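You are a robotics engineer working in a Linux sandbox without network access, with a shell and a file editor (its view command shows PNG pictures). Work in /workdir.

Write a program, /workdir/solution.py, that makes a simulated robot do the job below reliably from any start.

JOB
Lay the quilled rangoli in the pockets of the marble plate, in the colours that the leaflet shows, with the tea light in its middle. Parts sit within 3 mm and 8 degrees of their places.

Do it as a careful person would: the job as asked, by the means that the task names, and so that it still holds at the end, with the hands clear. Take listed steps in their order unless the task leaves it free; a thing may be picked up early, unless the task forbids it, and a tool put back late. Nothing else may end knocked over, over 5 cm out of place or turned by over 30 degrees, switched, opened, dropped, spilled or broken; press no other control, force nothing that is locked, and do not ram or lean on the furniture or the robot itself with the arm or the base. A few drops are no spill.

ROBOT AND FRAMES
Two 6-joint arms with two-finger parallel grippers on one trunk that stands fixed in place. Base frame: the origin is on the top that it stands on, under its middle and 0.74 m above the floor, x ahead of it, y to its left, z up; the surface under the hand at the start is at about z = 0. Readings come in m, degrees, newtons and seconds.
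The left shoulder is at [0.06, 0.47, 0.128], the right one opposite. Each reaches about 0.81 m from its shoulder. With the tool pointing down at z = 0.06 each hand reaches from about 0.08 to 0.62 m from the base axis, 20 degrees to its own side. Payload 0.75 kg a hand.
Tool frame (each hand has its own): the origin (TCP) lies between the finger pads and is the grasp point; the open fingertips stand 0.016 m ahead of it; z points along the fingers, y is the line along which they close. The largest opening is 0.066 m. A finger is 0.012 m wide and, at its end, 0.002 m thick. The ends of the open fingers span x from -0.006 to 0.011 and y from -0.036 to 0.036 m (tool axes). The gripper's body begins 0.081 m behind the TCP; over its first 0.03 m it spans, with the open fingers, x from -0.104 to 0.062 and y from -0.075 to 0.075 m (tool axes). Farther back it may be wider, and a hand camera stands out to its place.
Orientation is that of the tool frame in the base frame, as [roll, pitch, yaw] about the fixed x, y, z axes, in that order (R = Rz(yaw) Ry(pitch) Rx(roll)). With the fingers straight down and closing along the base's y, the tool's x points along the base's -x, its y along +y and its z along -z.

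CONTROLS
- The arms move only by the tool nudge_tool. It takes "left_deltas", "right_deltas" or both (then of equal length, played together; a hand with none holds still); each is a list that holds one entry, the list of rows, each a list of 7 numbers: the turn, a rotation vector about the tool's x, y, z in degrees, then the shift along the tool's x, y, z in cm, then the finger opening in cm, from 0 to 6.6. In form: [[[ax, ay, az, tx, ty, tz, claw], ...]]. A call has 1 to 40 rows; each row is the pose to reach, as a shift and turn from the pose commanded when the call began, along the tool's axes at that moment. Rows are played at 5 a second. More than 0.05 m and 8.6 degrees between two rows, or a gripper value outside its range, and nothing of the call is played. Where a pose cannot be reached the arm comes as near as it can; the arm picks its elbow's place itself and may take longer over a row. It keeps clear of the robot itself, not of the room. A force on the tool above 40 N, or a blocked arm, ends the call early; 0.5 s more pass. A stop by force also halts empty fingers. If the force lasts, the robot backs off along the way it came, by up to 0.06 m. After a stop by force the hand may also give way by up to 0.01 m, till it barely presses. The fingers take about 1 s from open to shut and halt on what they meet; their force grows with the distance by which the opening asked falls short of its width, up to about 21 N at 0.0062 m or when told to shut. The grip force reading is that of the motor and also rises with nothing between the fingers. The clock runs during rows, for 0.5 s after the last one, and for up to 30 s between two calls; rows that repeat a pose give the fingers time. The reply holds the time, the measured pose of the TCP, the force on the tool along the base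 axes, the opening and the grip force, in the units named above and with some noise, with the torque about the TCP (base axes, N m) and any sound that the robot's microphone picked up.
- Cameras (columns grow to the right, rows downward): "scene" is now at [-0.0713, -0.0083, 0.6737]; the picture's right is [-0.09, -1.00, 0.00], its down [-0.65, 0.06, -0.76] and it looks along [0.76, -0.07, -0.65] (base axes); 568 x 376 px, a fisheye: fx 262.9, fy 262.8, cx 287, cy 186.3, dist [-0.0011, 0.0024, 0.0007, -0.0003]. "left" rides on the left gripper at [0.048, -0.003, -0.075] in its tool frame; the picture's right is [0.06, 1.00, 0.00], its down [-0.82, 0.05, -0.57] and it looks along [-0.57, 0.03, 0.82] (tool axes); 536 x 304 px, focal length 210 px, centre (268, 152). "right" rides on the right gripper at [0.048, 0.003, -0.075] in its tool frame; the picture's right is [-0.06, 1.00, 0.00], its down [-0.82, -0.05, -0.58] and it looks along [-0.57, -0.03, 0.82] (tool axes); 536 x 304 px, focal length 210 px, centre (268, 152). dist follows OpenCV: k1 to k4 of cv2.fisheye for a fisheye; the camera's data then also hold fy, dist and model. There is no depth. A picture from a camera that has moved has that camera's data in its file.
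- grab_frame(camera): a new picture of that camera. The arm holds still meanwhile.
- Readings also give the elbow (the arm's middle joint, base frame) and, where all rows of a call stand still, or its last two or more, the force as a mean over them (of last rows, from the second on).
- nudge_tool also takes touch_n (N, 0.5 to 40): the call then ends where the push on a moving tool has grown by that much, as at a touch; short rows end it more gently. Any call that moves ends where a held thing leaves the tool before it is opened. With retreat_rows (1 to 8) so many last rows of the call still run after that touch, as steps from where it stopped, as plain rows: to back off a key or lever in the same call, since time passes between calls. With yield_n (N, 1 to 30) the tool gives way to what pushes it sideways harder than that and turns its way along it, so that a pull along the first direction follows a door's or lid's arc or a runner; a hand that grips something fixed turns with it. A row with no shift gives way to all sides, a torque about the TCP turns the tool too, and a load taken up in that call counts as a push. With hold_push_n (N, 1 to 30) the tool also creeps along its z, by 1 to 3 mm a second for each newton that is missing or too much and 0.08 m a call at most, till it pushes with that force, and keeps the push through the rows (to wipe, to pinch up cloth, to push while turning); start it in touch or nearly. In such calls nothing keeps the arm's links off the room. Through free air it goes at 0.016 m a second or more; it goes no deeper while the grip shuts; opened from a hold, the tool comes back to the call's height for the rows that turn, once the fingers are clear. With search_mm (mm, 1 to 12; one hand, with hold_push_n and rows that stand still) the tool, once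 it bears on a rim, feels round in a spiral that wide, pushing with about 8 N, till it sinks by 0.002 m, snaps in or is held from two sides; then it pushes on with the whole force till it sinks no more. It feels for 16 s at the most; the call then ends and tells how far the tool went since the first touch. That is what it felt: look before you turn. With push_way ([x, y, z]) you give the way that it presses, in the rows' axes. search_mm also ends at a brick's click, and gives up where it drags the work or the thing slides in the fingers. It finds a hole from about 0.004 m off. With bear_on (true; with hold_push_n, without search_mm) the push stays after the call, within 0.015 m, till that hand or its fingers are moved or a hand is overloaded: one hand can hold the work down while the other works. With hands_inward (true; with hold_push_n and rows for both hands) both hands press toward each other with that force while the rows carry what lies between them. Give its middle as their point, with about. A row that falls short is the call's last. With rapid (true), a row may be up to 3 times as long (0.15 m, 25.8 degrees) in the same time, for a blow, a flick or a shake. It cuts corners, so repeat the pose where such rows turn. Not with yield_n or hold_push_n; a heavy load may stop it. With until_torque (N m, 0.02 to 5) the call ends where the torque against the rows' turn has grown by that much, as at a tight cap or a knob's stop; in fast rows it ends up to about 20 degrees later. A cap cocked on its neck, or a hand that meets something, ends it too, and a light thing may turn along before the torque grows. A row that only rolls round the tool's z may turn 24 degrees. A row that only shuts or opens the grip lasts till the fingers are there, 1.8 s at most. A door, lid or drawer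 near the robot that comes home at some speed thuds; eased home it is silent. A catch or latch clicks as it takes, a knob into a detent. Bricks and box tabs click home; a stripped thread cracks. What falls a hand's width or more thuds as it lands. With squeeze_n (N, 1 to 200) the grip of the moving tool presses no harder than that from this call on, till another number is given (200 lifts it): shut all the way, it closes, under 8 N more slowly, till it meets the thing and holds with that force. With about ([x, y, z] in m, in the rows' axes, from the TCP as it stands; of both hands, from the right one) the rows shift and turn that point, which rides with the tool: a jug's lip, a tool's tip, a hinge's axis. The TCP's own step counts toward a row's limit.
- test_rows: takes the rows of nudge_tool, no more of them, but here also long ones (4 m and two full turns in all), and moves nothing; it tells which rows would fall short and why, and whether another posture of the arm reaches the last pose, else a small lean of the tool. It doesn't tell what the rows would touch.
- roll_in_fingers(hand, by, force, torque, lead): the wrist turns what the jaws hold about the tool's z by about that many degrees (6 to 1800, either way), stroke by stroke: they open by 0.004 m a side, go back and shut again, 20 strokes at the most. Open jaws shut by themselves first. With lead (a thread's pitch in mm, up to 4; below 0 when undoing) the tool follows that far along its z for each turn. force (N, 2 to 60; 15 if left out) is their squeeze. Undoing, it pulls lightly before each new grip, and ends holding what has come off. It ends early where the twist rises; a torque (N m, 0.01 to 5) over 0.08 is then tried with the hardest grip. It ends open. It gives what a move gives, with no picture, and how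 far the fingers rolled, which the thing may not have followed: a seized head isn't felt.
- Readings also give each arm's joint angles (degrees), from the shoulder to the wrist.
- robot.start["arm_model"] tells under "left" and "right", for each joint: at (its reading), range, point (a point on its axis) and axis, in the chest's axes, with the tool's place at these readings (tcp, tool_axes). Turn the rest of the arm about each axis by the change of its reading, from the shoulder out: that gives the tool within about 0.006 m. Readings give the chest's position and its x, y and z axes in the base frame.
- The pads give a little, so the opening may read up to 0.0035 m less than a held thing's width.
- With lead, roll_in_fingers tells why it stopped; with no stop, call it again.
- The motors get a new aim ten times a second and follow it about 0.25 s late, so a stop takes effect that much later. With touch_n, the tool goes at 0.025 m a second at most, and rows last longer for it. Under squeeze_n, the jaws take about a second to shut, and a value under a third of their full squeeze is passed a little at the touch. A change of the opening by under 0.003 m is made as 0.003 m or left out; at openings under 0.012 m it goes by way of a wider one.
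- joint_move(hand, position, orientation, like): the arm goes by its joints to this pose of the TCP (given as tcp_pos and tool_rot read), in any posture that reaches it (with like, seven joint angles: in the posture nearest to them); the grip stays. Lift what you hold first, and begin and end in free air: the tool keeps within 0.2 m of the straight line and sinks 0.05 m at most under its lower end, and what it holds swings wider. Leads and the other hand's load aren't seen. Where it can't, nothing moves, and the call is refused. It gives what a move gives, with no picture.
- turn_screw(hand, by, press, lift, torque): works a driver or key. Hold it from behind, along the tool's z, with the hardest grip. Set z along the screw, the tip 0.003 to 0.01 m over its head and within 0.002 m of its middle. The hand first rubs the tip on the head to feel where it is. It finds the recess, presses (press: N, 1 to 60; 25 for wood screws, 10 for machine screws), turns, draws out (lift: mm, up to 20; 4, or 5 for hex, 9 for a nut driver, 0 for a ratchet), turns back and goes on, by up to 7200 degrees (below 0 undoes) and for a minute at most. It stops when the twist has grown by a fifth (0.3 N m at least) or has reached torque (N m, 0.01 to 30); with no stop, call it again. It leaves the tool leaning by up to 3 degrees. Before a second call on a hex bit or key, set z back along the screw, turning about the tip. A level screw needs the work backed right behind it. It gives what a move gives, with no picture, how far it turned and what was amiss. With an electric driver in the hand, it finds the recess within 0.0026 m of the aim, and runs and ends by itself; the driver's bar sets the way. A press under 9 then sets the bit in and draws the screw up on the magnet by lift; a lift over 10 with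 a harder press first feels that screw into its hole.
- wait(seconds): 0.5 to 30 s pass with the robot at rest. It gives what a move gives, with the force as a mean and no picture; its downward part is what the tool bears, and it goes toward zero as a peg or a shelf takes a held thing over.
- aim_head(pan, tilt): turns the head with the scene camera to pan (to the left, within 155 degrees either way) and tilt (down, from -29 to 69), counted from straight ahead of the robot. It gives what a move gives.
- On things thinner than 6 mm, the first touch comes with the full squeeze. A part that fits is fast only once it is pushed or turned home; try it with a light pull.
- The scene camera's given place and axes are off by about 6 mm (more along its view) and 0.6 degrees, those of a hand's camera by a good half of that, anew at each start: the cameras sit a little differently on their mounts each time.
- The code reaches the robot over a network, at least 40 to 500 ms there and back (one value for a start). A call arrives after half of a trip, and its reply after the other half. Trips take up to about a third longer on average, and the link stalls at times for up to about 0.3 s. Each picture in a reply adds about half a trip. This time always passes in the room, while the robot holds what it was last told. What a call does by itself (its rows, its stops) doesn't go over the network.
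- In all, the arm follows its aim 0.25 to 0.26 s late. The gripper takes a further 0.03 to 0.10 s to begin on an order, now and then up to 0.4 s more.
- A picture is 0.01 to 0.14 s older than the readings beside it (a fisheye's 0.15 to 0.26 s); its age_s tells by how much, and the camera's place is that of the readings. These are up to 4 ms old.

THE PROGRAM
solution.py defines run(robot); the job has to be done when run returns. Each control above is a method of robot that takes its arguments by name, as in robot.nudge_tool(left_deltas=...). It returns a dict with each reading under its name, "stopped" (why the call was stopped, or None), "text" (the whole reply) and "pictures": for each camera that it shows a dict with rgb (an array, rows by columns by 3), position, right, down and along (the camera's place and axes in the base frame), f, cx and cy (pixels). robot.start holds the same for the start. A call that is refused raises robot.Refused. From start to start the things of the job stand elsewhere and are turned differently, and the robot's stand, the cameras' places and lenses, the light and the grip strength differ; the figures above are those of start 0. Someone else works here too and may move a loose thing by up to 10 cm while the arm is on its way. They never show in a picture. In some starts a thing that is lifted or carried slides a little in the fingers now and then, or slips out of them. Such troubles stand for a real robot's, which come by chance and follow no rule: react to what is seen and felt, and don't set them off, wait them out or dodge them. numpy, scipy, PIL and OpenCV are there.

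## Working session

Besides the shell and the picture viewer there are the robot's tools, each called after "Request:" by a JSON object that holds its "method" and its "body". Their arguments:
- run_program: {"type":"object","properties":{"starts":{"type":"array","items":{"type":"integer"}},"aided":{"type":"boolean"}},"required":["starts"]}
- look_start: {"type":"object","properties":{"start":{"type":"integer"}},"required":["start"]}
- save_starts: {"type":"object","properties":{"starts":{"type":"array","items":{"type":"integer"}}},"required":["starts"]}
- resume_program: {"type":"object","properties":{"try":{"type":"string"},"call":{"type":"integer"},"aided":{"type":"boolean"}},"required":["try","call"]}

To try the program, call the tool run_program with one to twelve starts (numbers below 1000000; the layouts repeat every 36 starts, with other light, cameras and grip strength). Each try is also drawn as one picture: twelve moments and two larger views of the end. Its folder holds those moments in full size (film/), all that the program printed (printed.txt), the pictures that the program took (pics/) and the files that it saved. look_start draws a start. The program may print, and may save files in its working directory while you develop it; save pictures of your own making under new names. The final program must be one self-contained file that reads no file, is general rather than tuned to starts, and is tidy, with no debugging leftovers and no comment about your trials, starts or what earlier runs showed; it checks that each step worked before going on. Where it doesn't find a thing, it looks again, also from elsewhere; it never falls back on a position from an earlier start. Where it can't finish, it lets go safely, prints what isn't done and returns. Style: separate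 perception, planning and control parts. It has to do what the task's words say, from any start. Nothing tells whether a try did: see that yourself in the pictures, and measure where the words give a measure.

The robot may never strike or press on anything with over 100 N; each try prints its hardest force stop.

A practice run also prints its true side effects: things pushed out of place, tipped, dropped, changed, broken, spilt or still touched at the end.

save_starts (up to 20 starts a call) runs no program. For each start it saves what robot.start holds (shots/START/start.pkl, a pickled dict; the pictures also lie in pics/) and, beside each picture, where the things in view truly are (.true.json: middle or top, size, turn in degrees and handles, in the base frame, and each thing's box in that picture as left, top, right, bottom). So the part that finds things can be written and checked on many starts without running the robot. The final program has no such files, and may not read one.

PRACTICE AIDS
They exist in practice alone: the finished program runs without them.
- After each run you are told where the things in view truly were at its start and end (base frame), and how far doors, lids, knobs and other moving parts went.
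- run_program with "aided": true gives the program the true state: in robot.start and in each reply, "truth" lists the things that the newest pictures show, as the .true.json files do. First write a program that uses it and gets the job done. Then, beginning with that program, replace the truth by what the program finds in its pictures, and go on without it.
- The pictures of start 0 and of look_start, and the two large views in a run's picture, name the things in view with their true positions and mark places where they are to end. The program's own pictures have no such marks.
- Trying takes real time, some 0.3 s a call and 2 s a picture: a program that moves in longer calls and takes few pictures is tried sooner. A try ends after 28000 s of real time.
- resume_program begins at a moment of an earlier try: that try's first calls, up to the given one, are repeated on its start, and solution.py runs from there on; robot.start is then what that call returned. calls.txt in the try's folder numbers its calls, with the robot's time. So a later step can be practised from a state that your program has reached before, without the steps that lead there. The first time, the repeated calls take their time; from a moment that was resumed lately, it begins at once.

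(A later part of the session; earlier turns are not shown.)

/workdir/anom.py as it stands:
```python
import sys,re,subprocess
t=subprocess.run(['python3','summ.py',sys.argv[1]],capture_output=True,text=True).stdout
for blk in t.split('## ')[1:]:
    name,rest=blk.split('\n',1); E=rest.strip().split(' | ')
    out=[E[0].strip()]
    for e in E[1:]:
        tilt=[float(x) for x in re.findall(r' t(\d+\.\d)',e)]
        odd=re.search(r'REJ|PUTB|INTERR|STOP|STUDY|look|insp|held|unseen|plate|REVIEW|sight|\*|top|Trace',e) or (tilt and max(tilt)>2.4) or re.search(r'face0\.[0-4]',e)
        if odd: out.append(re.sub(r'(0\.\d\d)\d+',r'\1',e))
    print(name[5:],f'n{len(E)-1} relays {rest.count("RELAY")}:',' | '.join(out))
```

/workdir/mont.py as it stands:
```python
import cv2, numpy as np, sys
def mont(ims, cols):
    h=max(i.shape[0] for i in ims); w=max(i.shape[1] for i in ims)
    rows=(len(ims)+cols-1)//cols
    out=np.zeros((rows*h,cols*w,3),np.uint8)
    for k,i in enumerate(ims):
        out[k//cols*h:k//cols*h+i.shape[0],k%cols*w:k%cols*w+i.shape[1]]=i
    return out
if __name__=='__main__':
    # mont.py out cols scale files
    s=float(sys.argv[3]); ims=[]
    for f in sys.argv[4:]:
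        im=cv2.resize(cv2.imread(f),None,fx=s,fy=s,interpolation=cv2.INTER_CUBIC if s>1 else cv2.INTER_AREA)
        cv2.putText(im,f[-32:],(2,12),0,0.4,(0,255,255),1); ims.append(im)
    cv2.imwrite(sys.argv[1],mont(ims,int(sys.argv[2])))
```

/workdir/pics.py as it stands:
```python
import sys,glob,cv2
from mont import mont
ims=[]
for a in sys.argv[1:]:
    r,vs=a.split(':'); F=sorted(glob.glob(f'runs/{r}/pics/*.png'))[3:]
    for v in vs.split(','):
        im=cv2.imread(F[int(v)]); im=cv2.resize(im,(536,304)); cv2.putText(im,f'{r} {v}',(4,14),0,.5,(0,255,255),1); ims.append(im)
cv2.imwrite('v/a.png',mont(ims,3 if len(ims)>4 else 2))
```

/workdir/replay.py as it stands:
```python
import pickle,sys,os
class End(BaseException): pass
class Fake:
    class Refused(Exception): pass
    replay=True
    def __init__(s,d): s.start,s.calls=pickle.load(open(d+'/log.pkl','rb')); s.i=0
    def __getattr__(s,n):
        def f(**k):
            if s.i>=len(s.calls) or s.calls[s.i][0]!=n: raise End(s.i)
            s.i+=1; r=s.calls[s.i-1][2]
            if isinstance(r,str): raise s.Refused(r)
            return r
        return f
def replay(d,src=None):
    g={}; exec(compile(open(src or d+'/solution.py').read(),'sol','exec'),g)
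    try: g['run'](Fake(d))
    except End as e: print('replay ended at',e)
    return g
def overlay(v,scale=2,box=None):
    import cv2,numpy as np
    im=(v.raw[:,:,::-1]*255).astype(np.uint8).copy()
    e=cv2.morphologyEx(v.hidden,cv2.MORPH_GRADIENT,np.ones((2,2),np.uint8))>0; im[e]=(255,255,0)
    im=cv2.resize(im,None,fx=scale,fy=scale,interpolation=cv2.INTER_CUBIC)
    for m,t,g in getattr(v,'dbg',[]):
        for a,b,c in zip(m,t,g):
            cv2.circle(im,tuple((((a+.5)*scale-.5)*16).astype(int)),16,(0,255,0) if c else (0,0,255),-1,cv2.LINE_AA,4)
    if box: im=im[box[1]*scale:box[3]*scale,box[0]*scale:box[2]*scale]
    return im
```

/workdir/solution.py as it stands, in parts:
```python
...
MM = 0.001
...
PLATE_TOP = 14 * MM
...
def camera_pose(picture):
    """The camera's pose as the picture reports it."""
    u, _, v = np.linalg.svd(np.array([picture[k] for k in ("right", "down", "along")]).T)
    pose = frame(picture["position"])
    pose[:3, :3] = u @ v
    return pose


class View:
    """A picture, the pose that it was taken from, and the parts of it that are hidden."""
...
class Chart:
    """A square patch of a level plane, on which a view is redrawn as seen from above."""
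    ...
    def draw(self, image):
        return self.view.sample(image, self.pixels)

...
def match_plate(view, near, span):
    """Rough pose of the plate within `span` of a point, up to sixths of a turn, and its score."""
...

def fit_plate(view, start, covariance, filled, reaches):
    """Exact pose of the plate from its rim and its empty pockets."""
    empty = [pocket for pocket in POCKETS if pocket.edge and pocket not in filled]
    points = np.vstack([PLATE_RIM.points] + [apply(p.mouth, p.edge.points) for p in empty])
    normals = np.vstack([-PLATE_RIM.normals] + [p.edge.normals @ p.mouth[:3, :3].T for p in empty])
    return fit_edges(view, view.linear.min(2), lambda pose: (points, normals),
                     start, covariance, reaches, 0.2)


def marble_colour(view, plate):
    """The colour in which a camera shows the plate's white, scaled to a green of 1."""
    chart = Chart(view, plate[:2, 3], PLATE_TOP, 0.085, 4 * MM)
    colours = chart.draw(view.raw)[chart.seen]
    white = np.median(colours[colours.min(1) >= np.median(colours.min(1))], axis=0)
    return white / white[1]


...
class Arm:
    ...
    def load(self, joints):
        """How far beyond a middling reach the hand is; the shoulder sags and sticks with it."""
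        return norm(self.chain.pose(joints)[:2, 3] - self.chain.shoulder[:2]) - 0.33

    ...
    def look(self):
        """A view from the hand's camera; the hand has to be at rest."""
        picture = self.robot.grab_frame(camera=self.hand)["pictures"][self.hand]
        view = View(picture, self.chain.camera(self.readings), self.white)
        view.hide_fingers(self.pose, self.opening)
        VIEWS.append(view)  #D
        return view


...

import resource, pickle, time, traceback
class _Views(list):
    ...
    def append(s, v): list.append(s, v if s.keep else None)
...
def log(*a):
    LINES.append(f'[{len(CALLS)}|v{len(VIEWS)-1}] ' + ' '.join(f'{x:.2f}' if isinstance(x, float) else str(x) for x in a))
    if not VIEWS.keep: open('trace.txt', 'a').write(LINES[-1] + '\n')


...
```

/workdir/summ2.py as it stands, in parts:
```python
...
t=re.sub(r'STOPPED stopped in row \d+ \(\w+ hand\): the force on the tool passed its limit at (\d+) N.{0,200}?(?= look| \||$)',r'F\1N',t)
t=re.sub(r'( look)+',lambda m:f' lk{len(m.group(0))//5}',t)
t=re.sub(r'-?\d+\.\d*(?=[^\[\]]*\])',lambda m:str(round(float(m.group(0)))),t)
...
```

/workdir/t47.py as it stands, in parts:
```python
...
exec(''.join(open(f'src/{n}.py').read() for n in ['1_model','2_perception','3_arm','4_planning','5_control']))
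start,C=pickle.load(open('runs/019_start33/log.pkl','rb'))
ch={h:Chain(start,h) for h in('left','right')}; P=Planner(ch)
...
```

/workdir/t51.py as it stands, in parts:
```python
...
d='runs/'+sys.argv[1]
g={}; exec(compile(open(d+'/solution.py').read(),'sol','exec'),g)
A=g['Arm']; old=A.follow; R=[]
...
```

```bash
cd /workdir && python3 anom.py 025 | sed -E 's/( look)+/ lk+/g' | cut -c1-2600
```

```text
025_start56 n37 relays 0: ov0.87 calib 1.42 ov0.88 | v29 pin>2l c1 g26 p3o3o3o3o3o3 p3o2o2 t6.5 REJECTED g26 | v34 pin>2l c1 g26 p3o3o2o3o2o3 p2o2o2o2 t0.1 REJECTED g26 | v39 pin>2l c1 g26 p2o2o2 t0.4 REJECTED g26 | v43 pin>2l c1 g26 p4o3o2 t5.9 REJECTED g26 | v47 pin>2l c1 g26 p4o4o3o3o3o3 p4o4o4o4o3o3 t6.4 REJECTED g26 | v52 pin>2l c1 g26 p4o3o3o3o3o3 p3o3o3o3o3o3 t4.5 REJECTED g25 | v82 gre>8l c0 g18 p4o4o2 t9.2 REJECTED g18 | v86 gre>8l c0 g18 p5o4o3o2o2o2 t7.4 REJECTED g18 | v90 gre>9l c0 g18 p5o4o4o4o4o4 held(-1.4,0.0,1.5,0,9,1) PUTBACK | v94 gre>9l c0 g18 p5o4o4o4o4o4 p4o4o4o4o4o4 PUTBACK | v102 gre>7l c2 g18 p3o2o2o2o2o2 t2.8 | v116 gre>10r c0 g18 p3o2o2 t7.4 REJECTED g18 | v120 gre>10r c0 insp(0.81,0.56) | v122 gre>10r c0* STUDY green leaf 0.37 [ 427.12 -395.06 -1.95] 2.61 -7.47 | v125 gre>10r c0 insp(0.83,0.64) g18 p2o2o2 t2.2 | v133 blu>14l c0 g22 p6o2 t1.0 REJECTED g22 | v137 blu>14l c0 g22 p3o2o1 t11.9 REJECTED g22 | v145 blu>13l c3 L-15 g22 p5o4o1 face0.43 t2.8 | v153 yel>16l c0 insp(0.72,1.00) g22 p2o2o2 t0.9 | v165 tea>19r c0 insp(0.73,0.99) g37 p3o2o2o2o2o2 t1.6 REVIEW min 0.6 nan 2 argmin 16
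025_start58 n26 relays 1: ov0.87 calib 0.47 ov0.87 | v49 ora>4r c11 L-27 insp(0.63,1.00) | v50 ora>4r c11 L-27* STUDY orange petal 0.23 [ 388.18 -160.5 2.82] 0.59 77.34 | v53 ora>4r c11 L-27 insp(0.70,0.98) g25 p-0 t0.5 | v101 yel>16N cinf ov0.89 RELAY right 0.02 0.00 0.00 insp(0.54,0.20) | v103 yel>16N cinf* STUDY yellow coil 8.06 [ 281.97 -477.07 -8.86] 89.41 -92.60 lk+ | v109 yel>16N cinf* STUDY yellow coil 15.25 [ 338.46 -564.19 40.16] 74.28 -32.57 | v112 yel>16N cinf* STUDY yellow coil 2.00 [ 385.02 -500.15 2.82] 63.28 -173.49 | v119 tea>19r c2 L-15 g37 p5o2o2 t0.3 REVIEW min 0.7 nan 1 argmin 7
025_start60 n98 relays 0: ov0.87 calib 0.56 ov0.87 | v45 ora>6r c0 insp(0.70,0.94) g26 p0 t0.7 | v49 ora>5r c1 insp(0.72,1.00) g26 face0.50 held(-7.8,0.3,-1.7,1,23,-1) PUTBACK | v52 ora>5r c1 insp(-0.10,0.00) | v54 ora>5r c1* STUDY orange petal inf lk+ | v58 ora>5r c1* STUDY orange petal 0.27 [ 426.62 -269.31 -2.52] 1.68 89.02 | v61 ora>5r c1 insp(0.74,1.00) g26 face0.47 held(-7.1,0.5,-2.0,3,20,1) PUTBACK | v64 ora>5r c1 insp(0.74,0.99) g26 p1 t0.2 | v92 gre>12r c8 room2 insp(0.85,0.70) room-0 g18 | v94 gre>12r c0 insp(0.85,0.72) g18 p2o2o2o2o3o2 t0.8 | v102 blu>13l c2 L-8 g22 p5o2o0 face0.41 t0.8 | v118 yel>17r c3 L-8 insp(0.69,0.98) insp(0.69,1.00) room-4 | v120 yel>17r c12 L-8 insp(0.69,1.00) room-5 insp(0.70,1.00) room-5 g0 g0 g16 g22 | v122 yel>17r c4 L-15 insp(0.70,0.92) insp(0.68,0.84) g25 | v124 yel>17r c4 L-15* STUDY yellow coil 0.53 [ 511.56 -342.46 -3.12] 4.18 -6.98 | v127 yel>17r c5 L-15 insp(0.70,0.89) insp(0.69,0.86) g22 p4o3o-0 face0.45 t21.5 REJECTED g22 | v131 yel>17r c4 L-15 insp(0.71,0.83) insp(0.71,0.86) g22 p4o-1 t0.8 REJECTED g22 | v135 yel>17r c4 L-15 insp(0.71,0.95) insp(0.68,0.91) g24 p3o3o2 t14.4 REJECTED g22 | v139 yel>17r c4 L-8 insp(0.71,0.89) room-2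 | v140 yel>17r c12 L-15 insp(0.69,0.95) insp(0.68,0.89) g22 p2o-1 t0.9 REJECTED g22 | v144 yel>17r c4 L-8 insp(0.71,0.89) insp(0.69,0.86) room9 | v146 yel>17r c6 L-15 insp(0.69,0.94) insp(0.69,0.92) g24 INTERRUPTED the part has left the fingers 0.00 [ 506.11 -344.11 78.9 ] lk+ | v151 yel>17r c4 L-15* STUDY yellow coil 0.35 [ 508.29 -341.07 -2.45] 2.93 3.90 | v154 yel>17r c6 L-21 insp(0.68,0.83) insp(0.68,0.89) g25 | v156 yel>17r c5 L-15* STUDY yellow coil 0.49 [ 510.83 -340.41 -2.23] 5.70 2.78 | v159 yel>17r c6 L-15 insp(0.71,0.77) insp(0.72,0.80) g25 | v161 yel>17r c5 L-15* STUDY yellow coil 0.58 [ 512.19 -340.13 -3.12] 6.15 3.32 | v164 yel>17r c6 L-21 insp(0.71,0.83) insp(0.71,0.70) g25 | v166 yel>17r c5 L-15* STUDY yellow coil 0.57 [ 513.09 -339.73 -2.78] 5.36 0.13 | v169 yel>17r c5 L-15 insp(0.70,0.83) insp(0.69,0.80) g25 | v171 yel>17r c4 L-15* STUDY yellow coil 0.58 [ 515.19 -339.71 -3.01] 6.78 4.03 | v174 yel>17r c6 L-21 insp(0.70,0.80) insp(0.70,0.73) g22 p4o3o3o-0 t0.7 REJECTED g22 | v178 yel>17r c5 L-15 insp(0.68,0.94) insp(0.70,1.00) room7 | v180 tea>19r c0 g37 p0 t1.8 REVIEW min 0.7 nan 0 argmin 17 lk+ | v208 yel>17r c6 L-15 insp(0.68,1.00) insp(0.69,0.97) g22 p4o2o-2 t1.2 REJECTED g22 | v212 yel>17r c5 L-15 insp(0.71,1.00) insp(0.69,0.98) g22 p3o2o2 t12.7 REJECTED g23 | v216 yel>17r c5 L-15 insp(0.69,1.00) insp(0.69,1.00) g22 STOPPED stopped in row 5 (right hand): th
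025_start61 n20 relays 0: ov0.85 calib 0.41 ov0.85 | v85 blu>15r c0 g22 p1o-1 face0.40 t1.9 | v93 yel>18r c0 g22 p1 t2.9 | v97 yel>17r c0 g22 p5o1 face0.49 t1.0 | v101 tea>19r c1 L-8 g37 p4o0 t0.7 REVIEW min 0.6 nan 2 argmin 16
025_start62 n24 relays 2: ov0.83 calib 0.51 ov0.83 | v69 gre>11r c0 g19 held(-0.0,-1.3,5.2,0,-0,-1) p5o5o5o6o6o5 held(1.0,2.3,-0.1,9,-4,-1) PUTBACK | v96 blu>13l c13 L27 insp(0.72,1.00) g22 p3o0 t1.8 | v112 tea>19r c0 g37 p0 t1.2 REVIEW min 0.8 nan 1 argmin 11
025_start63 n24 relays 0: ov0.85 calib 0.71 ov0.85 | v57 gre>9l c1 g18 p1 t11.1 REJECTED g18 | v69 gre>10r c0 insp(-0.18,0.00) | v71 gre>10r c0* STUDY green leaf inf lk+ | v75 gre>10r c0* STUDY green leaf 0.26 [ 306.11 -233.48 3.72] 3.79 97.32 | v78 gre>10r c0 g18 held(2.0,-0.3,0.1,0,-0,1) p3o1 t0.7 | v82 gre>11r c0 g18 held(-0.7,-0.1,-3.7,0,0,-2) p1 t1.1 | v86 gre>12r c1 insp(0.87,0.78) g18 p5o5o0 t0.4 | v94 blu>13l c3 L-15 g22 held(0.6,-0.3,-2.5,0,-0,1) p0 face0.54 t0.5 | v114 tea>19r c0 g37 p3o1 t1.6 REVIEW min 0.8 nan 2 argmin 9
025_start64 n24 relays 0: ov0.85 calib 0.69 ov0.85 | v29 pin>2l c0 g25 p2o2o2 t6.9 REJECTED g25 | v57 gre>9l c0 g18 held(2.0,3.3,-3.1,15,-3,0) PUTBACK | v68 gre>7l c1 insp(0.86,0.75) room3 | v69 gre>7l c9 insp(0.86,0.75) room2 insp(0.88,0.69) room2 g18 | v83 gre>12r c0 insp(0.87,0.76) g18 p2o-1 t1.1 | v91 blu>13l c1 L-8 g22 p3o2 face0.37 t0.6 | v112 tea>19r c0 g37 p2o-0 t1.4 REVIEW min 0.7 nan 1 argmin 16
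025_start65 n37 relays 2: ov0.84 calib 0.76 ov0.84 | v29 pin>2l c3 L-8 g25 p1 t6.6 REJECTED g39 | v33 pin>1r c0* STUDY pink petal 0.61 [312.18 -43.93 12.68] 3.05 116.69 ov0.85 RELAY right 0.30 0.00 0.00 g25 | v57 ora>5r c3 L-15 g25 face0.50 held(-2.4,-0.1,-2.5,0,0,9) p2o2o2 t8.0 REJECTED g26 | v104 blu>13r c18 L-27 room-1 room-0 g16 INTERRUPTED the hand fell short of its aim 29.00 [236.57 96.79 20.92] lk+ | v107 blu>13r c6 L-21* STUDY blue coil 0.25 [242.5 142.16 4.12] 3.44 -17.02 | v111 blu>13r c14 L-21 room0 room-1 g27 INTERRUPTED the hand fell short of its aim 40.00 [224. 96.46 20.99] lk+ | v114 blu>13r c6 L-21* STUDY blue coil 0.23 [249.93 133.88 4.42] 3.13 -31.59 | v118 blu>13r c13 L-21 room-0 room1 g12 g26 INTERRUPTED the hand fell short of its aim 39.40 [238.95 91.75 20.49] lk+ | v123 blu>13r c3 L-15* STUDY blue coil 0.20 [224.37 106.8 4.41] 3.58 -29.84 | v144 tea>19r c0 g37 p1 t1.4 REVIEW min 0.7 nan 0 argmin 16
025_start67 n21 relays 0: ov0.85 calib 0.50 ov0.85 | v93 yel>18r c0 insp(0.90,0.70) room9 | v99 yel>18r c0 insp(0.89,0.73) g22 p-0 t0.4 | v103 tea>19r c0 g37 p2o1 t2.0 REVIEW min 0.7 nan 2 argmin 16
025_start70 n23 relays 0: ov0.83 calib 0.41 ov0.83 | v69 gre>11r c0 g18 p4o4o3o3o3o3 held(-0.6,0.1,-3.1,-0,-0,2) p1 t0.6 | v78 gre>12r c1 g18 held(-0.8,0.3,-2.6,0,0,-0) p-0 t1.4 | v107 tea>19r c0 g37 p2o1 t1.2 REVIEW min 0.6 nan 2 argmin 16
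```

View /workdir/runs/025_start60/film.png

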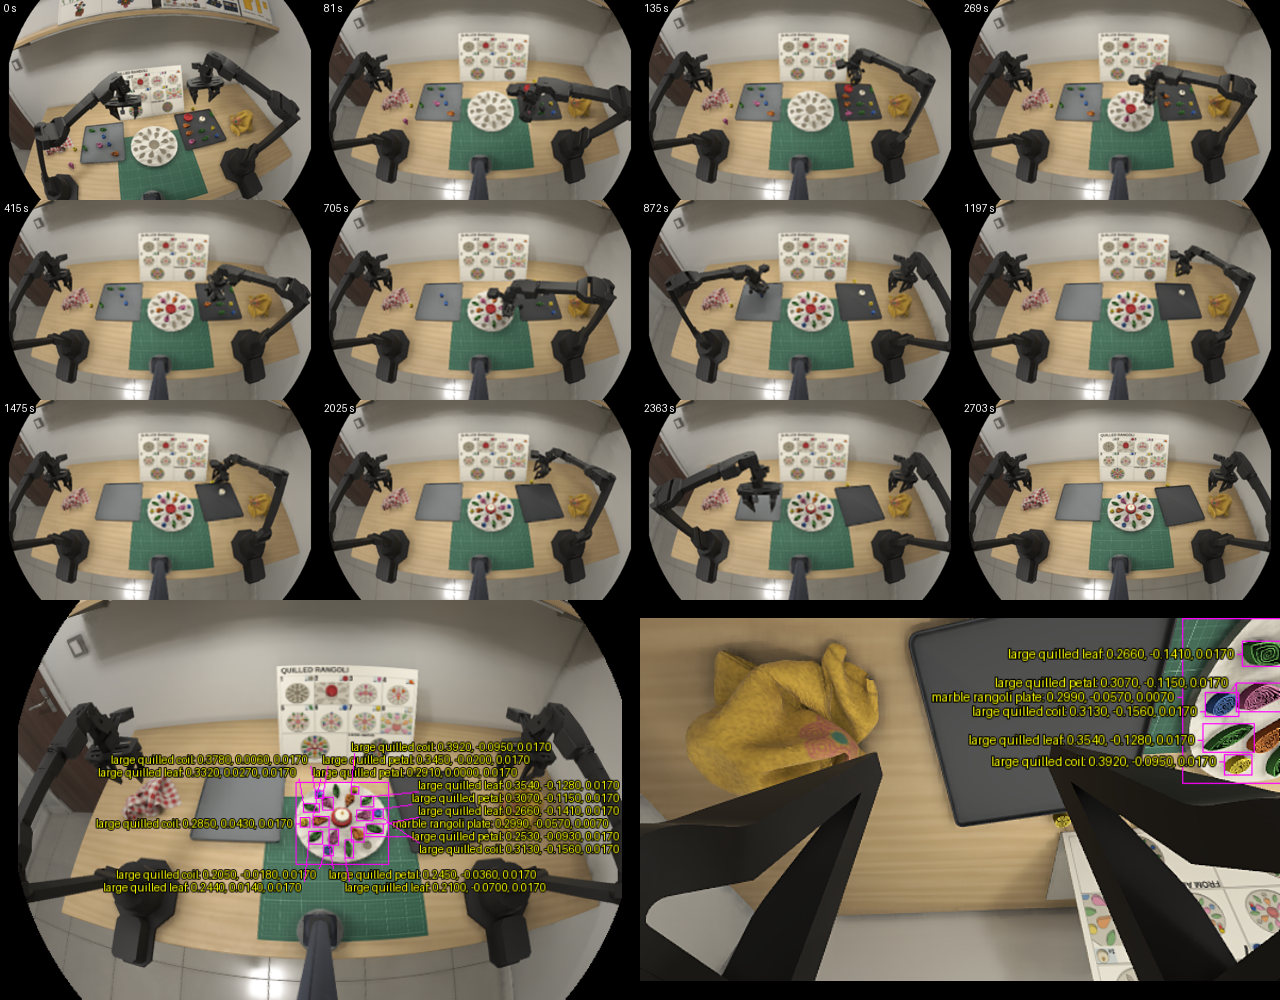

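```bash
cd /workdir && awk '/\|v11[89]\]|\|v12[0-9]\]|\|v13[0-5]\]/' runs/025_start60/trace.txt | grep -v -E "settle|trim|down" | sed -E 's/  +/ /g' | cut -c1-130; python3 pics.py 025_start60:119,120,122,124,129,131
```

```text
[572|v118] plate 35 1.00 0.01 [-0.06 0.08 -0.23 0.02 0.01 0. ]
[572|v118] face 0.76783925 [-0.21 -0.7 0.26 -0.31 -0.28 -0.23]
[572|v118] CHECK yellow coil [-0.28 -0.62 0.25 -0.31 -0.28 -0. ] tilt 0.42
[573|v118] == yellow coil [ 515.08 -355.9 2. ] pocket 17 right 3.37 -8.00 
[575|v119] inspect yellow coil 0.69 63 0.98 -1.29 [ 518.38 -359.46 3.95 0.03 0.02 -0. ]
[575|v119] room 27.51
[577|v120] inspect yellow coil 0.69 64 1.00 -1.49 [ 518.57 -359.81 2.91 0.02 0. -0. ]
[577|v120] room -4.49
[578|v120] == yellow coil [ 518.57 -359.81 2.91] pocket 17 right 12.20 -8.00 
[580|v121] inspect yellow coil 0.69 64 1.00 -1.39 [ 518.66 -360.14 3.97 0.02 -0.03 0. ]
[580|v121] room -5.48
[582|v122] inspect yellow coil 0.70 64 1.00 -1.71 [ 518.59 -360.38 3.45 0.02 -0.04 0. ]
[582|v122] room -5.48
[588|v122] grip 0.00 [-0.54 -1.3 -2.55 0.07 -0.09 0.01]
[597|v122] grip 0.00 [-1.16 -1.19 -1.54 0.17 -0.19 -0.2 ]
[607|v122] grip 15.50 [ 0.07 -0.4 -2.44 -0.03 -0.09 -0. ]
[617|v122] grip 21.80 [-0.41 -0.62 -1.5 0.46 0.1 -0.32]
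[624|v122] == yellow coil [ 510.59 -346.52 3.45] pocket 17 right 3.71 -15.00 
[626|v123] inspect yellow coil 0.70 59 0.92 -1.37 [ 509.12 -345.01 3.96 0.01 0.02 -0. ]
[626|v123] room 36.51
[628|v124] inspect yellow coil 0.68 54 0.84 -1.68 [ 509.09 -345.22 2.9 0. -0.04 -0. ]
[628|v124] room 30.52
[634|v124] grip 25.20 [-0.26 1.3 0.95 -0.2 -0.03 -0.19]
[637|v124] == yellow coil [ 509.09 -345.22 2.9 ] pocket 17 right 3.66 -15.00 astray
[643|v127] STUDY yellow coil 0.53 [ 511.56 -342.46 -3.12] 4.18 -6.98
[643|v127] == yellow coil [ 511.56 -342.46 -3.12] pocket 17 right 5.29 -15.00 
[645|v128] inspect yellow coil 0.70 57 0.89 -1.17 [ 509.43 -344.93 3.93 0.01 0.03 -6.98]
[645|v128] room 32.06
[647|v129] inspect yellow coil 0.69 55 0.86 -1.49 [ 509.19 -345.13 3.21 -0.01 0.03 -6.98]
[647|v129] room 29.45
[654|v129] grip 21.80 [-1.23 -0.14 -1.16 0.16 -0.09 -0.06]
[658|v130] face 0.9048957 [ 0.04 0.93 0.38 -0.17 -1.96 1.75]
[658|v130] face 0.87711304 [ 0.03 0.33 0.02 0.03 -0.06 0.78]
[658|v130] held [-0.45 1.3 0.02 0.03 -0.06 2.53] y 0.48 w 21.80
[658|v130] plate 78 1.00 -0.01 [-0.08 0.01 0.51 0.16 0. -0.01]
[663|v130] press [-0.12 2.64 3.77 0.79 0.13 0.13] [0. 0.]
[664|v130] circle [ 0.02 0.8 2.76 0.7 0.24 -0.04] [ 0.08 -1.85]
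[665|v130] circle [-0.37 -1.38 -0.03 0.4 -0.01 -0.21] [ 0.07 -2.41]
[669|v131] plate 51 0.96 -0.01 [ 0.07 0.06 0.49 0.11 0.02 -0. ]
[669|v131] face 0.4571522 [-2.1 5.48 1.51 18.55 10.8 1.19]
[669|v131] CHECK yellow coil [ 0.75 0.73 0.47 18.82 10.32 -1.72] tilt 21.46
[669|v131] REJECTED
[675|v131] grip 21.80 [ 0.59 -0.05 0.81 0.01 -0.16 -0.02]
[683|v131] == yellow coil [ 509.19 -345.13 3.21] pocket 17 right 4.11 -15.00 
[685|v132] inspect yellow coil 0.71 53 0.83 -1.20 [ 508.8 -348.16 3.93 0.02 0.03 -6.99]
[685|v132] room 33.40
[687|v133] inspect yellow coil 0.71 55 0.86 -1.51 [ 508.54 -348.36 3.07 0.01 0.01 -6.99]
[687|v133] room 30.20
[692|v133] grip 21.80 [-1.08 -0.3 -1.48 -0.27 -0.28 0.23]
[696|v134] face 0.9151852 [ 0.08 0.39 0.23 -0.46 -1.61 -1.24]
[696|v134] face 0.892335 [ 0.03 0.19 -0.01 -0.02 -0.05 -0.24]
[696|v134] held [-0.31 0.71 -0.01 -0.02 -0.05 -1.47] y 0.25 w 21.80
[696|v134] plate 80 1.00 0.05 [0.06 0.09 0.38 0.17 0.02 0.03]
[701|v134] press [ 0.44 1.95 3.62 0.38 -0.07 -0.27] [0. 0.]
[702|v134] circle [-0.17 -1.88 -0.79 0.18 -0.14 -0.07] [-0.3 -1.37]
[706|v135] plate 60 0.98 -0.03 [-0.12 -0.03 0.42 0.13 -0.02 -0. ]
[706|v135] face 0.6640568 [ 0.16 -3.39 3.13 -0.38 0.74 -2.46]
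[706|v135] CHECK yellow coil [ 0.5 -3.28 3.13 -0.4 0.73 0. ] tilt 0.83
[706|v135] REJECTED
[714|v135] grip 21.80 [-0.6 -0.08 -0.94 -0.12 -0.04 -0.14]
[722|v135] == yellow coil [ 508.54 -348.36 3.07] pocket 17 right 3.99 -15.00 
```

View /workdir/v/a.png

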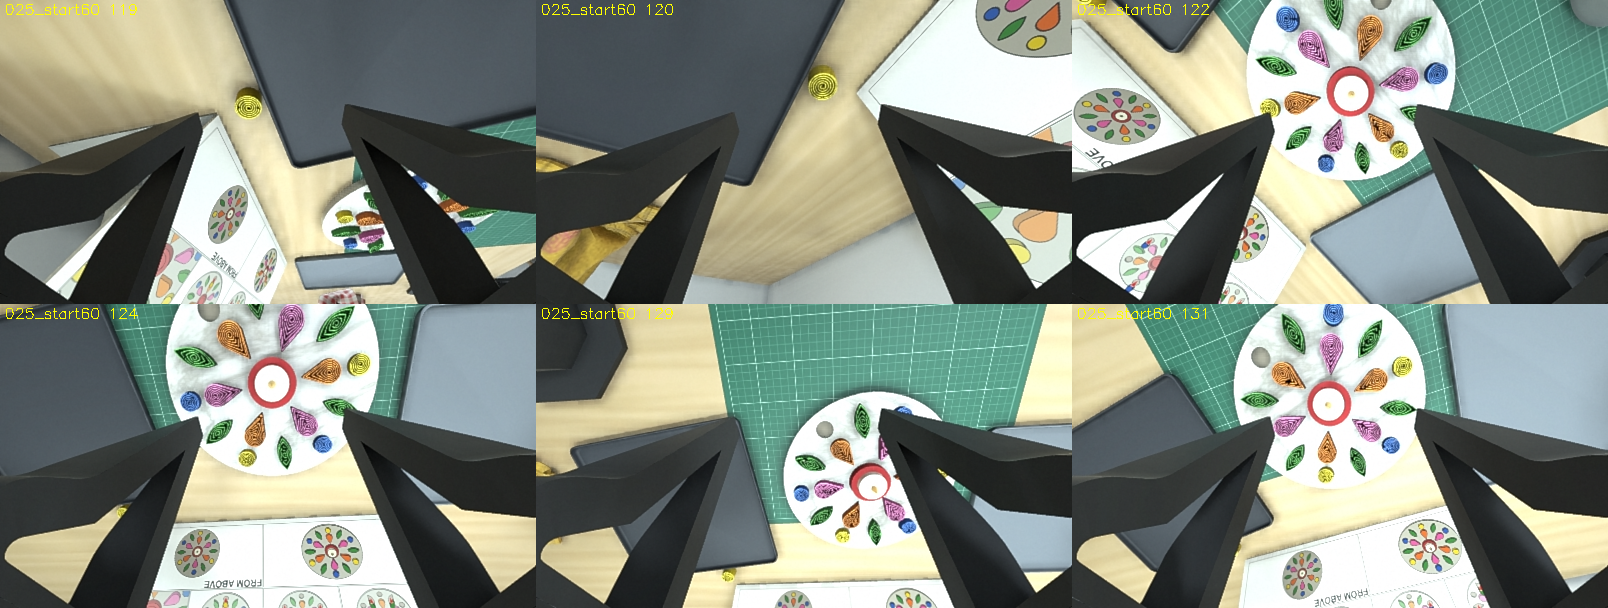

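```bash
cd /workdir && sed -i "s#F=sorted(glob.glob(f'runs/{r}/pics/\*.png'))\[3:\]#F=sorted(glob.glob(f'runs/{r}/pics/*.png'),key=lambda f:int(f.split('/')[-1].split('_')[0]))[3:]#" pics.py && python3 pics.py 025_start60:119,120,124,130,131,135
```

```text
(no output)
```

View /workdir/v/a.png

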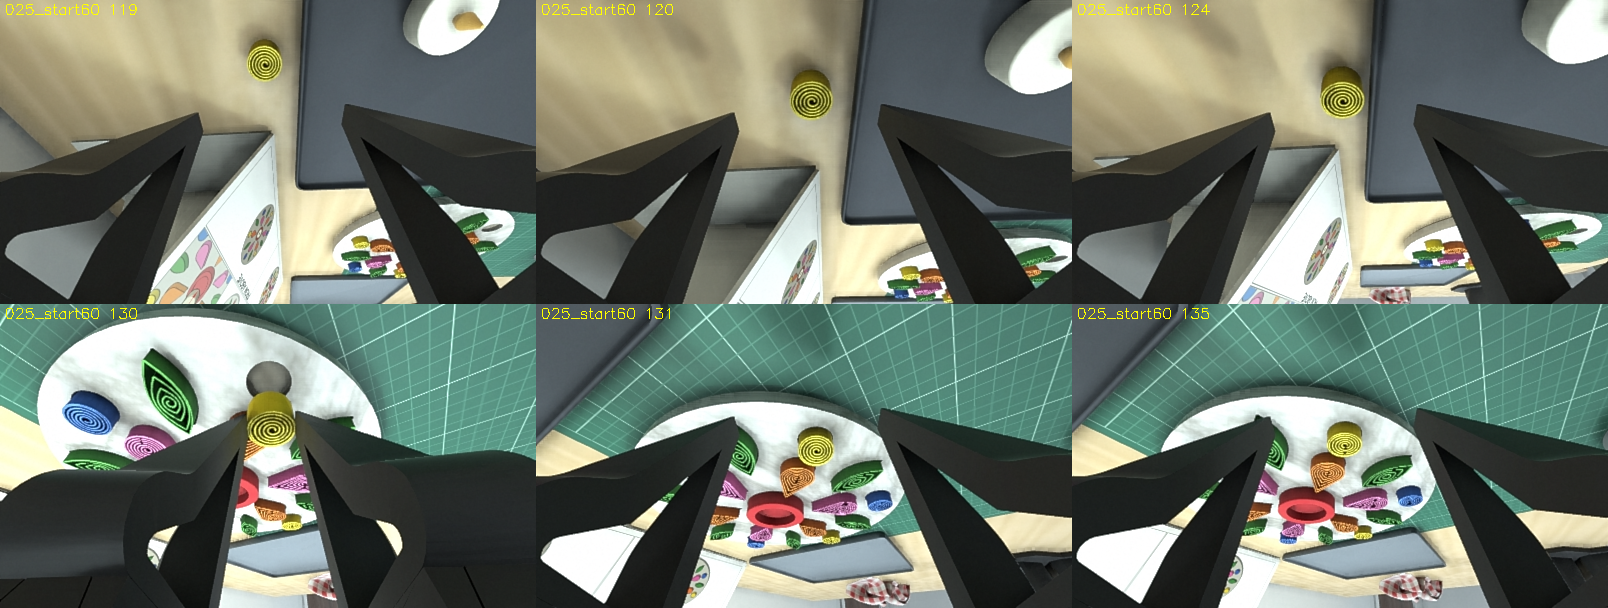

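```bash
cd /workdir && cat > t55.py <<'E'
import glob,pickle,sys,numpy as np,cv2,json
g={}; exec(open('solution.py').read().split('import resource')[0].replace('#D','#D'),g)
g['log']=lambda *a:None
globals().update(g)
np.set_printoptions(precision=2,suppress=True,linewidth=200)
# per run and hand: marble white, and the hue/saturation of wood and mat in the first parked/survey views
for d in sorted(glob.glob('runs/02[245]_*')):
    start,calls=pickle.load(open(d+'/log.pkl','rb'))
    out=[]
    for h in('left','right'):
        P=[c[2]['pictures'][h] for c in calls if c[0]=='grab_frame' and c[1]['camera']==h]
        whites=[]
        for p in P[:7]:
            v=View(p,camera_pose(p)); s,pl=match_plate(v,(0.32,0),0.15)
            ch=Chart(v,pl[:2,3],PLATE_TOP,0.085,4*MM); col=ch.draw(v.raw)[ch.seen]
            whites.append(np.r_[marble_colour(v,pl),(col.max(1)>0.985).mean()])
        w=whites[-1]
        H=[]
        for p in P[7:12]:
            v=View(p,camera_pose(p),w[:3]); hsv=v.hsv[:110].reshape(-1,3)
            m=(hsv[:,0]>15)&(hsv[:,0]<70)&(hsv[:,1]>0.12)&(hsv[:,1]<0.55)&(hsv[:,2]>0.4); H.append(hsv[m])
        H=np.vstack(H)
        out.append(f'{h[0]} w{w[[0,2]]} clip{w[3]:.2f} hue{np.percentile(H[:,0],[10,50,90]).round()} sat{np.percentile(H[:,1],[10,50,90])}')
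    print(d[9:],*out)
E
python3 t55.py
```

```text
start39 l w[1.01 0.98] clip0.00 hue[35. 36. 37.] sat[0.26 0.29 0.33] r w[1.01 0.98] clip0.00 hue[34. 36. 38.] sat[0.26 0.32 0.36]
start47 l w[1.05 0.95] clip0.00 hue[35. 37. 38.] sat[0.23 0.27 0.31] r w[1.03 0.96] clip0.00 hue[35. 36. 38.] sat[0.24 0.32 0.35]
start52 l w[1.03 0.95] clip0.00 hue[35. 36. 37.] sat[0.25 0.28 0.31] r w[1.   0.98] clip0.00 hue[35. 37. 38.] sat[0.26 0.32 0.35]
start69 l w[1.01 0.97] clip0.00 hue[34. 36. 37.] sat[0.23 0.27 0.31] r w[1.02 0.95] clip0.00 hue[35. 36. 38.] sat[0.26 0.32 0.35]
start46 l w[1.01 0.99] clip0.00 hue[35. 36. 38.] sat[0.25 0.29 0.33] r w[0.98 1.  ] clip0.00 hue[36. 37. 38.] sat[0.25 0.3  0.33]
start49 l w[0.98 0.99] clip0.00 hue[34. 36. 37.] sat[0.25 0.29 0.32] r w[1.   0.98] clip0.00 hue[35. 36. 38.] sat[0.26 0.32 0.35]
start51 l w[1.01 0.94] clip0.03 hue[34. 35. 37.] sat[0.24 0.28 0.31] r w[1.03 0.95] clip0.00 hue[35. 36. 38.] sat[0.26 0.32 0.35]
start53 l w[1.05 0.95] clip0.00 hue[34. 36. 37.] sat[0.23 0.28 0.31] r w[1.07 0.89] clip0.04 hue[35. 37. 40.] sat[0.15 0.22 0.26]
start54 l w[1.   1.01] clip0.00 hue[35. 36. 37.] sat[0.24 0.29 0.32] r w[1.01 0.98] clip0.00 hue[35. 36. 38.] sat[0.25 0.32 0.35]
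start55 l w[0.99 0.99] clip0.00 hue[34. 36. 37.] sat[0.25 0.28 0.32] r w[0.98 0.98] clip0.00 hue[35. 36. 38.] sat[0.26 0.32 0.35]
start56 l w[1.01 0.94] clip0.00 hue[35. 36. 38.] sat[0.24 0.28 0.31] r w[1.02 0.95] clip0.00 hue[35. 36. 38.] sat[0.26 0.32 0.35]
start58 l w[1.03 0.95] clip0.01 hue[33. 35. 36.] sat[0.24 0.27 0.3 ] r w[1.03 0.96] clip0.00 hue[34. 36. 37.] sat[0.26 0.32 0.35]
start60 l w[1.04 0.92] clip0.00 hue[34. 36. 37.] sat[0.24 0.28 0.31] r w[1. 1.] clip0.54 hue[44. 47. 50.] sat[0.2  0.27 0.29]
start61 l w[1.02 0.96] clip0.00 hue[34. 36. 37.] sat[0.24 0.28 0.32] r w[1.01 0.97] clip0.12 hue[35. 36. 38.] sat[0.25 0.32 0.35]
start62 l w[0.73 0.84] clip0.00 hue[17. 23. 55.] sat[0.13 0.18 0.52] r w[0.95 1.02] clip0.03 hue[35. 36. 38.] sat[0.26 0.32 0.34]
start63 l w[1.   0.98] clip0.00 hue[35. 36. 37.] sat[0.25 0.29 0.32] r w[1.03 0.96] clip0.20 hue[34. 36. 38.] sat[0.27 0.33 0.36]
start64 l w[1.05 0.92] clip0.00 hue[34. 36. 37.] sat[0.23 0.27 0.31] r w[1.03 0.95] clip0.01 hue[35. 36. 38.] sat[0.25 0.33 0.35]
start65 l w[1.02 0.96] clip0.00 hue[35. 37. 38.] sat[0.25 0.29 0.32] r w[1.01 0.93] clip0.00 hue[35. 37. 38.] sat[0.25 0.32 0.36]
start67 l w[1.03 0.95] clip0.00 hue[35. 36. 37.] sat[0.25 0.29 0.33] r w[1. 1.] clip0.49 hue[35. 36. 37.] sat[0.28 0.36 0.39]
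start70 l w[1.03 0.96] clip0.00 hue[34. 36. 37.] sat[0.24 0.28 0.32] r w[1. 1.] clip0.38 hue[37. 39. 40.] sat[0.25 0.32 0.34]
```

```bash
cd /workdir && grep -E "sight|calib" runs/025_start56/trace.txt | sed -E 's/  +/ /g' | cut -c1-250; awk '/\|v2[5-9]\]|\|v3[0-9]\]|\|v4[0-3]\]/' runs/025_start56/trace.txt | grep -v -E "settle|room" | sed -E 's/  +/ /g; s/\[[0-9]+\|//' | cut -c1-110 | head -90
```

```text
[9|v1] sight left 621 1.00 -0.07 [ -7.75 -12.42 12.03 -2.11 1.29 -2.64]
[11|v2] sight left 565 1.00 -0.08 [-5.56 -2.17 -0.49 0.17 0.39 0.12]
[13|v3] sight left 463 1.00 -0.09 [-0.72 0.29 0.54 0.77 -0.21 -0.08]
[15|v4] sight left 514 0.99 -0.10 [-0.04 -0.97 1.57 -0.28 0.44 -0.09]
[17|v5] sight left 547 1.00 -0.09 [-0.42 0.42 -0.75 -0.19 0.02 0.12]
[19|v6] sight left 347 0.99 -0.13 [-1.47 -0.03 -1.88 -0.19 0.05 -0.05]
[21|v7] sight left 780 1.00 -0.09 [-2.34 -1.01 -0.66 -0.1 0.09 -0.3 ]
[24|v8] sight right 592 1.00 -0.06 [-15.59 8.37 5.43 3.4 2.7 -1.68]
[26|v9] sight right 560 1.00 -0.07 [-6.3 -2.26 -0.32 0.27 0.11 -0.07]
[28|v10] sight right 461 1.00 -0.08 [ 1.08 -2.86 -0.45 -0.16 0.2 0.25]
[30|v11] sight right 465 1.00 -0.06 [ 0.4 -0.41 -1.92 -0.19 0.25 0.24]
[32|v12] sight right 553 1.00 -0.07 [-0.79 1.46 0.17 0.34 0.22 -0.07]
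[34|v13] sight right 327 1.00 -0.06 [2.91 0.51 2.81 0.11 0.17 0.03]
[36|v14] sight right 770 1.00 -0.08 [0.14 0.62 1.06 0.1 0.13 0.16]
[36|v14] calib 1.42 [314.5 -14.14 14. 0. 0. -0.87] [ 0.35 0.17 0.04 -0.81 0.19 0.91 -1.27 -0.23 1.08 0.52 -0.3 -0.23] [ 0.53 0.22 0.01 -1.52 0.32 -0.13 -0.03 -0.61 -0.2 0.58 -0.24 -0.19]
v25] looked (0.16, np.float64(-0.14))
v25] == holder [ 440.77 -250.94 2. ] pocket 0 right 0.53 0.00 
v26] inspect holder 0.94 120 1.00 0.40 [ 439.5 -248.48 4.06 0.09 -0.01 -0. ]
v27] inspect holder 0.92 120 1.00 -0.20 [ 439.38 -248.44 4.29 0.11 0.11 -0. ]
v27] grip 55.10 [ 0.41 0.47 2.18 -0.14 0.13 -0.17]
v28] top 166 0.80 [-0.86 0.6 -2.05 -0.92 0.45 0. ]
v28] held [-0.72 0.87 0. -0. -0. -0. ] y 0.71 w 55.10
v28] plate 301 0.99 -0.07 [-1.25 0.36 0.04 0.12 0.13 0.12]
v28] down [ 0.38 0.54 15.31 0.11 -0.13 0.12]
v28] trim [-0.23 -0.39 8.25 0.22 0.19 -0.09]
v28] trim [ 0.26 -0.49 4.89 -0.08 0.1 -0.09]
v28] trim [ 0.32 -0.62 4.3 -0.18 0.1 -0.1 ]
v28] press [ 0.24 0.82 2.27 0.02 0.1 -0.07] [0. 0.]
v28] circle [ 0.23 0.88 2.34 -0.05 -0.21 -0.48] [-0.17 -0.57]
v28] circle [ 0.21 0.98 2.32 0.23 -0.2 -0.15] [-0.33 -1.19]
v28] circle [-0.34 0.43 2.41 0.54 -0.2 -0.22] [-0.48 -1.88]
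v28] circle [-0.32 0.29 2.39 0.44 -0.1 -0.22] [-0.24 -2.18]
v28] circle [-0.15 -0.36 1.99 0.62 -0.09 0.01] [-0.01 -2.38]
v29] plate 415 0.98 -0.06 [ 0.04 -0.21 0.21 0.08 0.11 0.08]
v29] top 240 1.00 [ 0.13 -0.02 -0.19 -0.84 -0.08 0. ]
v29] CHECK holder [ 0.11 0.23 -0.19 -0.84 -0.08 -0. ] tilt 0.84
v29] == pink petal [313.12 478.21 2. ] pocket 2 left 0.64 0.00 
v30] inspect pink petal 0.83 92 0.96 -1.21 [312.43 477.88 -0.03 -0.03 -0.01 60.2 ]
v31] inspect pink petal 0.80 94 0.98 -1.37 [312.59 477.86 -0.13 -0.06 -0.02 60.4 ]
v31] grip 25.50 [-1.04 -0.76 1.19 0.11 -0.3 -0.27]
v32] face 0.8660263 [-1.09 0.58 -1.18 0.61 0.41 0.63]
v32] face 0.8298172 [ 0.57 0.08 -0.15 0.02 -0.13 0.08]
v32] held [-0.42 0.5 -0.15 0.02 -0.13 0.71] y -0.47 w 25.50
v32] plate 236 1.00 -0.08 [ 0.35 -1. 0.2 -0.2 0.19 -0.51]
v32] down [ 1.7 2.39 11.58 -0.06 -0.12 0.2 ]
v32] trim [ 1.42 1.13 7.6 -0.06 -0.23 0.19]
v32] trim [ 0.21 -0.31 6.86 0.17 -0.07 -0.52]
v32] press [0.38 0.77 3.14 0.17 0.15 0.04] [0. 0.]
v32] circle [ 0.16 0.6 3.14 0.08 0.25 -0.16] [-0.27 -0.54]
v32] circle [-0.41 0.37 3.2 0.19 0.44 -0.17] [-0.38 -0.95]
v32] circle [-0.65 0.42 3.12 0.18 0.25 -0.06] [-0.09 -1.21]
v32] circle [-0.84 0.37 3.08 0.2 0.65 -0.08] [ 0.36 -1.5 ]
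v32] circle [-0.78 0.36 3.06 0.31 0.74 -0.19] [ 0.95 -1.76]
v33] face 0.8685806 [-1.26 0.05 -0.48 0.54 7.5 0.05]
v33] face 0.5509362 [ 0.33 0.04 0.23 -0.04 0.32 -1.1 ]
v33] held [ 1.03 -0.05 0.23 -0.04 0.32 -1.02] y -0.43 w 25.50
v33] plate 234 1.00 -0.08 [ 0.08 0.29 -0.16 -0.1 0.18 0.08]
v33] down [-0.39 0.31 15.33 0.02 0.31 0.23]
v33] trim [-0.03 0.8 7.96 0.14 -0.01 -0.3 ]
v33] trim [ 0.42 0.15 6.79 -0.07 0.01 -0. ]
v33] trim [ 1.07 0.64 3.83 -0.07 -0.29 -0.1 ]
v33] press [ 0.6 0.67 3.11 -0.07 -0.19 -0.11] [0. 0.]
v33] circle [-0. 0.71 2.13 0.35 0.09 -0.13] [-0.42 -0.47]
v33] circle [-0.37 0.62 2.04 0.25 0.08 -0.43] [-0.41 -0.96]
v34] plate 460 0.97 -0.10 [ 0.06 -0.21 -0.12 -0.16 0.22 -0.12]
v34] face 0.7484624 [-0.09 0.26 4.17 0.67 6.46 -0. ]
v34] CHECK pink petal [ 1.6 0.09 4.07 0.67 6.46 -0. ] tilt 6.49
v34] REJECTED
v34] grip 25.50 [-0.84 0.1 -0.44 0.05 -0.2 -0.13]
v34] == pink petal [312.59 477.86 -0.13] pocket 2 left 0.67 0.00 
v35] inspect pink petal 0.80 94 0.98 -1.13 [312.16 477.62 -0.03 -0.02 0.01 60.63]
v36] inspect pink petal 0.81 93 0.97 -1.33 [312.4 477.55 -0.15 -0.06 0.02 60.71]
v36] grip 25.50 [-0.56 -0.58 0.58 0.01 -0.09 -0.16]
v37] face 0.85773337 [-0.99 0.5 -1.33 0.17 0.62 0.24]
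v37] face 0.8199436 [ 0.64 0.09 -0.14 0.01 -0.12 0.14]
v37] held [-0.19 0.55 -0.14 0.01 -0.12 0.38] y -0.55 w 25.50
v37] plate 238 1.00 -0.09 [-0.07 0.04 -0.08 -0.19 0.21 0.04]
v37] down [ 0.8 0.14 11.98 -0.17 -0.15 0.22]
v37] trim [ 0.66 0.06 7. -0.17 -0.35 0.2 ]
v37] trim [ 0.11 0.3 5.25 0.06 -0.08 -0.32]
v37] press [-0.14 0.41 2.6 0.09 0.42 -0.26] [0. 0.]
v37] circle [-0.2 0.47 2.61 0.07 0.33 0.05] [ 0.1 -0.29]
v37] circle [-0.26 0.28 2.48 0.2 0.51 -0.46] [ 0.24 -0.62]
v37] circle [-0.11 0.18 2.56 0.21 0.82 -0.18] [ 0.42 -0.81]
v37] circle [-0.18 0.14 2.48 0.19 0.63 0.13] [ 0.5 -0.94]
v37] circle [-0.08 -0.08 2.55 0.21 0.92 -0.09] [ 0.62 -1.03]
v38] face 0.8418023 [-0.69 -0.24 -1.14 -0.64 0.47 -0.21]
v38] face 0.8142163 [ 0.55 0.07 -0.12 0.01 -0.11 0.19]
v38] held [-0.01 0. -0.12 0.01 -0.11 -0.02] y -0.55 w 25.50
v38] plate 229 1.00 -0.07 [ 0.31 0.09 -0.09 -0.15 0.13 0.06]
v38] down [-2.09 0.39 15.8 0.03 0.13 0.05]
v38] trim [0.34 0.12 9.62 0.05 0.13 0.01]
v38] trim [ 0.9 0.35 6.06 0.04 -0.27 0.01]
v38] trim [-0.17 0.29 5.64 -0.05 0.03 -0. ]
v38] press [-0.16 0.67 2.34 -0.04 0.03 -0.02] [0. 0.]
v38] circle [-0.43 0.79 2.23 -0.23 0.35 -0.03] [ 0.11 -0.47]
v38] circle [-0.37 0.7 2.22 -0.13 0.34 -0.03] [ 0.41 -1.02]
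v38] circle [-0.25 0.75 2.19 -0.01 0.63 -0.25] [ 0.67 -1.51]
v39] plate 468 0.97 -0.10 [-0.11 -0.41 0.12 -0.22 0.25 -0.03]
v39] face 0.68228346 [ 1.21 0.08 2.75 0.11 -0.04 -0.26]
v39] CHECK pink petal [ 1.2 0.05 2.75 0.11 -0.04 -0.26] tilt 0.11
v39] REJECTED
v39] grip 25.50 [ 0.21 0.7 1.27 -0.05 -0.09 -0.08]
v39] == pink petal [312.4 477.55 -0.15] pocket 2 left 0.66 0.00 
v40] inspect pink petal 0.81 94 0.98 -1.11 [312.13 477.57 -0.03 -0.02 0.04 61.07]
```

```bash
cd /workdir && mkdir -p v/tr && cat > t56.py <<'E'
import sys,pickle,numpy as np
from replay import Fake,End
def go(name):
    d='runs/'+name
    g={}; exec(compile(open(d+'/solution.py').read(),'sol','exec'),g)
    B,J=g['Bench'],g['Job']; T=[]; V=g['VIEWS']; S=[]
    def pack(v): return dict(rgb=(v.raw*255).round().astype(np.uint8),pose=v.pose,f=v.focal[0],cx=v.centre[0]+.5,cy=v.centre[1]+.5,hidden=None,n=len(V)-1)
    def rec(kind,arm,**k):
        if not T: return
        T[-1].append(dict(what=kind,view=pack(V[-1]),tool=arm.pose,opening=arm.opening,hand=arm.hand,white=arm.white,readings=arm.readings.copy(),aim=arm.aim.copy(),**k))
    o1,o2,o3,o4,o5,o6,o7=B.inspect,J.close_in,J.see_load,J.look_at_laid,g['sits_in'],J.insert,B.sight_plate
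    def close_in(s,arm,part,move): T.append([]); return o2(s,arm,part,move)
    def inspect(s,arm,part,cov=None):
        r=o1(s,arm,part,cov); rec('inspect',arm,kind=part.kind,pose=None if r[0] is None else r[0].pose); return r
    def see_load(s,arm,view):
        before=s.load.held; r=o3(s,arm,view); rec('load',arm,before=before,held=s.load.held,ok=r); return r
    def look_at_laid(s,arm,pocket):
        r=o4(s,arm,pocket); rec('laid',arm,seat=r[1],pocket=g['POCKETS'].index(pocket)); return r
    def sits_in(pocket,seat,pose):
        r=o5(pocket,seat,pose); T[-1].append(dict(what='check',found=pose,ok=r)); return r
    def insert(s,arm,seat,depth):
        r=o6(s,arm,seat,depth); T[-1].append(dict(what='insert',z=r,seat=seat)); return r
    def sight(s,arm,near):
        r=o7(s,arm,near)
        if r: S.append(dict(hand=arm.hand,readings=r.readings,plate=r.plate,info=r.information,aim=arm.aim.copy(),cal=True))
        return r
    o8=B.see_plate
    def see_plate(s,view):
        fits=[]; of=g['fit_plate']
        g['fit_plate']=lambda *a:(fits.append(of(*a)),fits[-1])[1]
        r=o8(s,view); g['fit_plate']=of
        if r is not None: S.append(dict(hand=s.busy.hand,readings=s.busy.readings,plate=np.linalg.inv(view.pose)@r,info=fits[0].information,aim=s.busy.aim.copy(),cal=False))
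        return r
    B.inspect,J.close_in,J.see_load,J.look_at_laid,g['sits_in'],J.insert,B.sight_plate,B.see_plate=inspect,close_in,see_load,look_at_laid,sits_in,insert,sight,see_plate
    F=Fake(d); F.calls=F.calls[:900]
    try: g['run'](F)
    except End as e: pass
    pickle.dump((T,S,F.start),open(f'v/tr/{name}.pkl','wb'))
for n in sys.argv[1:]: go(n)
E
ls runs | grep -E '^02[245]_' | xargs -P2 -n1 python3 t56.py > /dev/null 2>v/err.txt; ls v/tr | wc -l; tail -3 v/err.txt
```

```text
20
```

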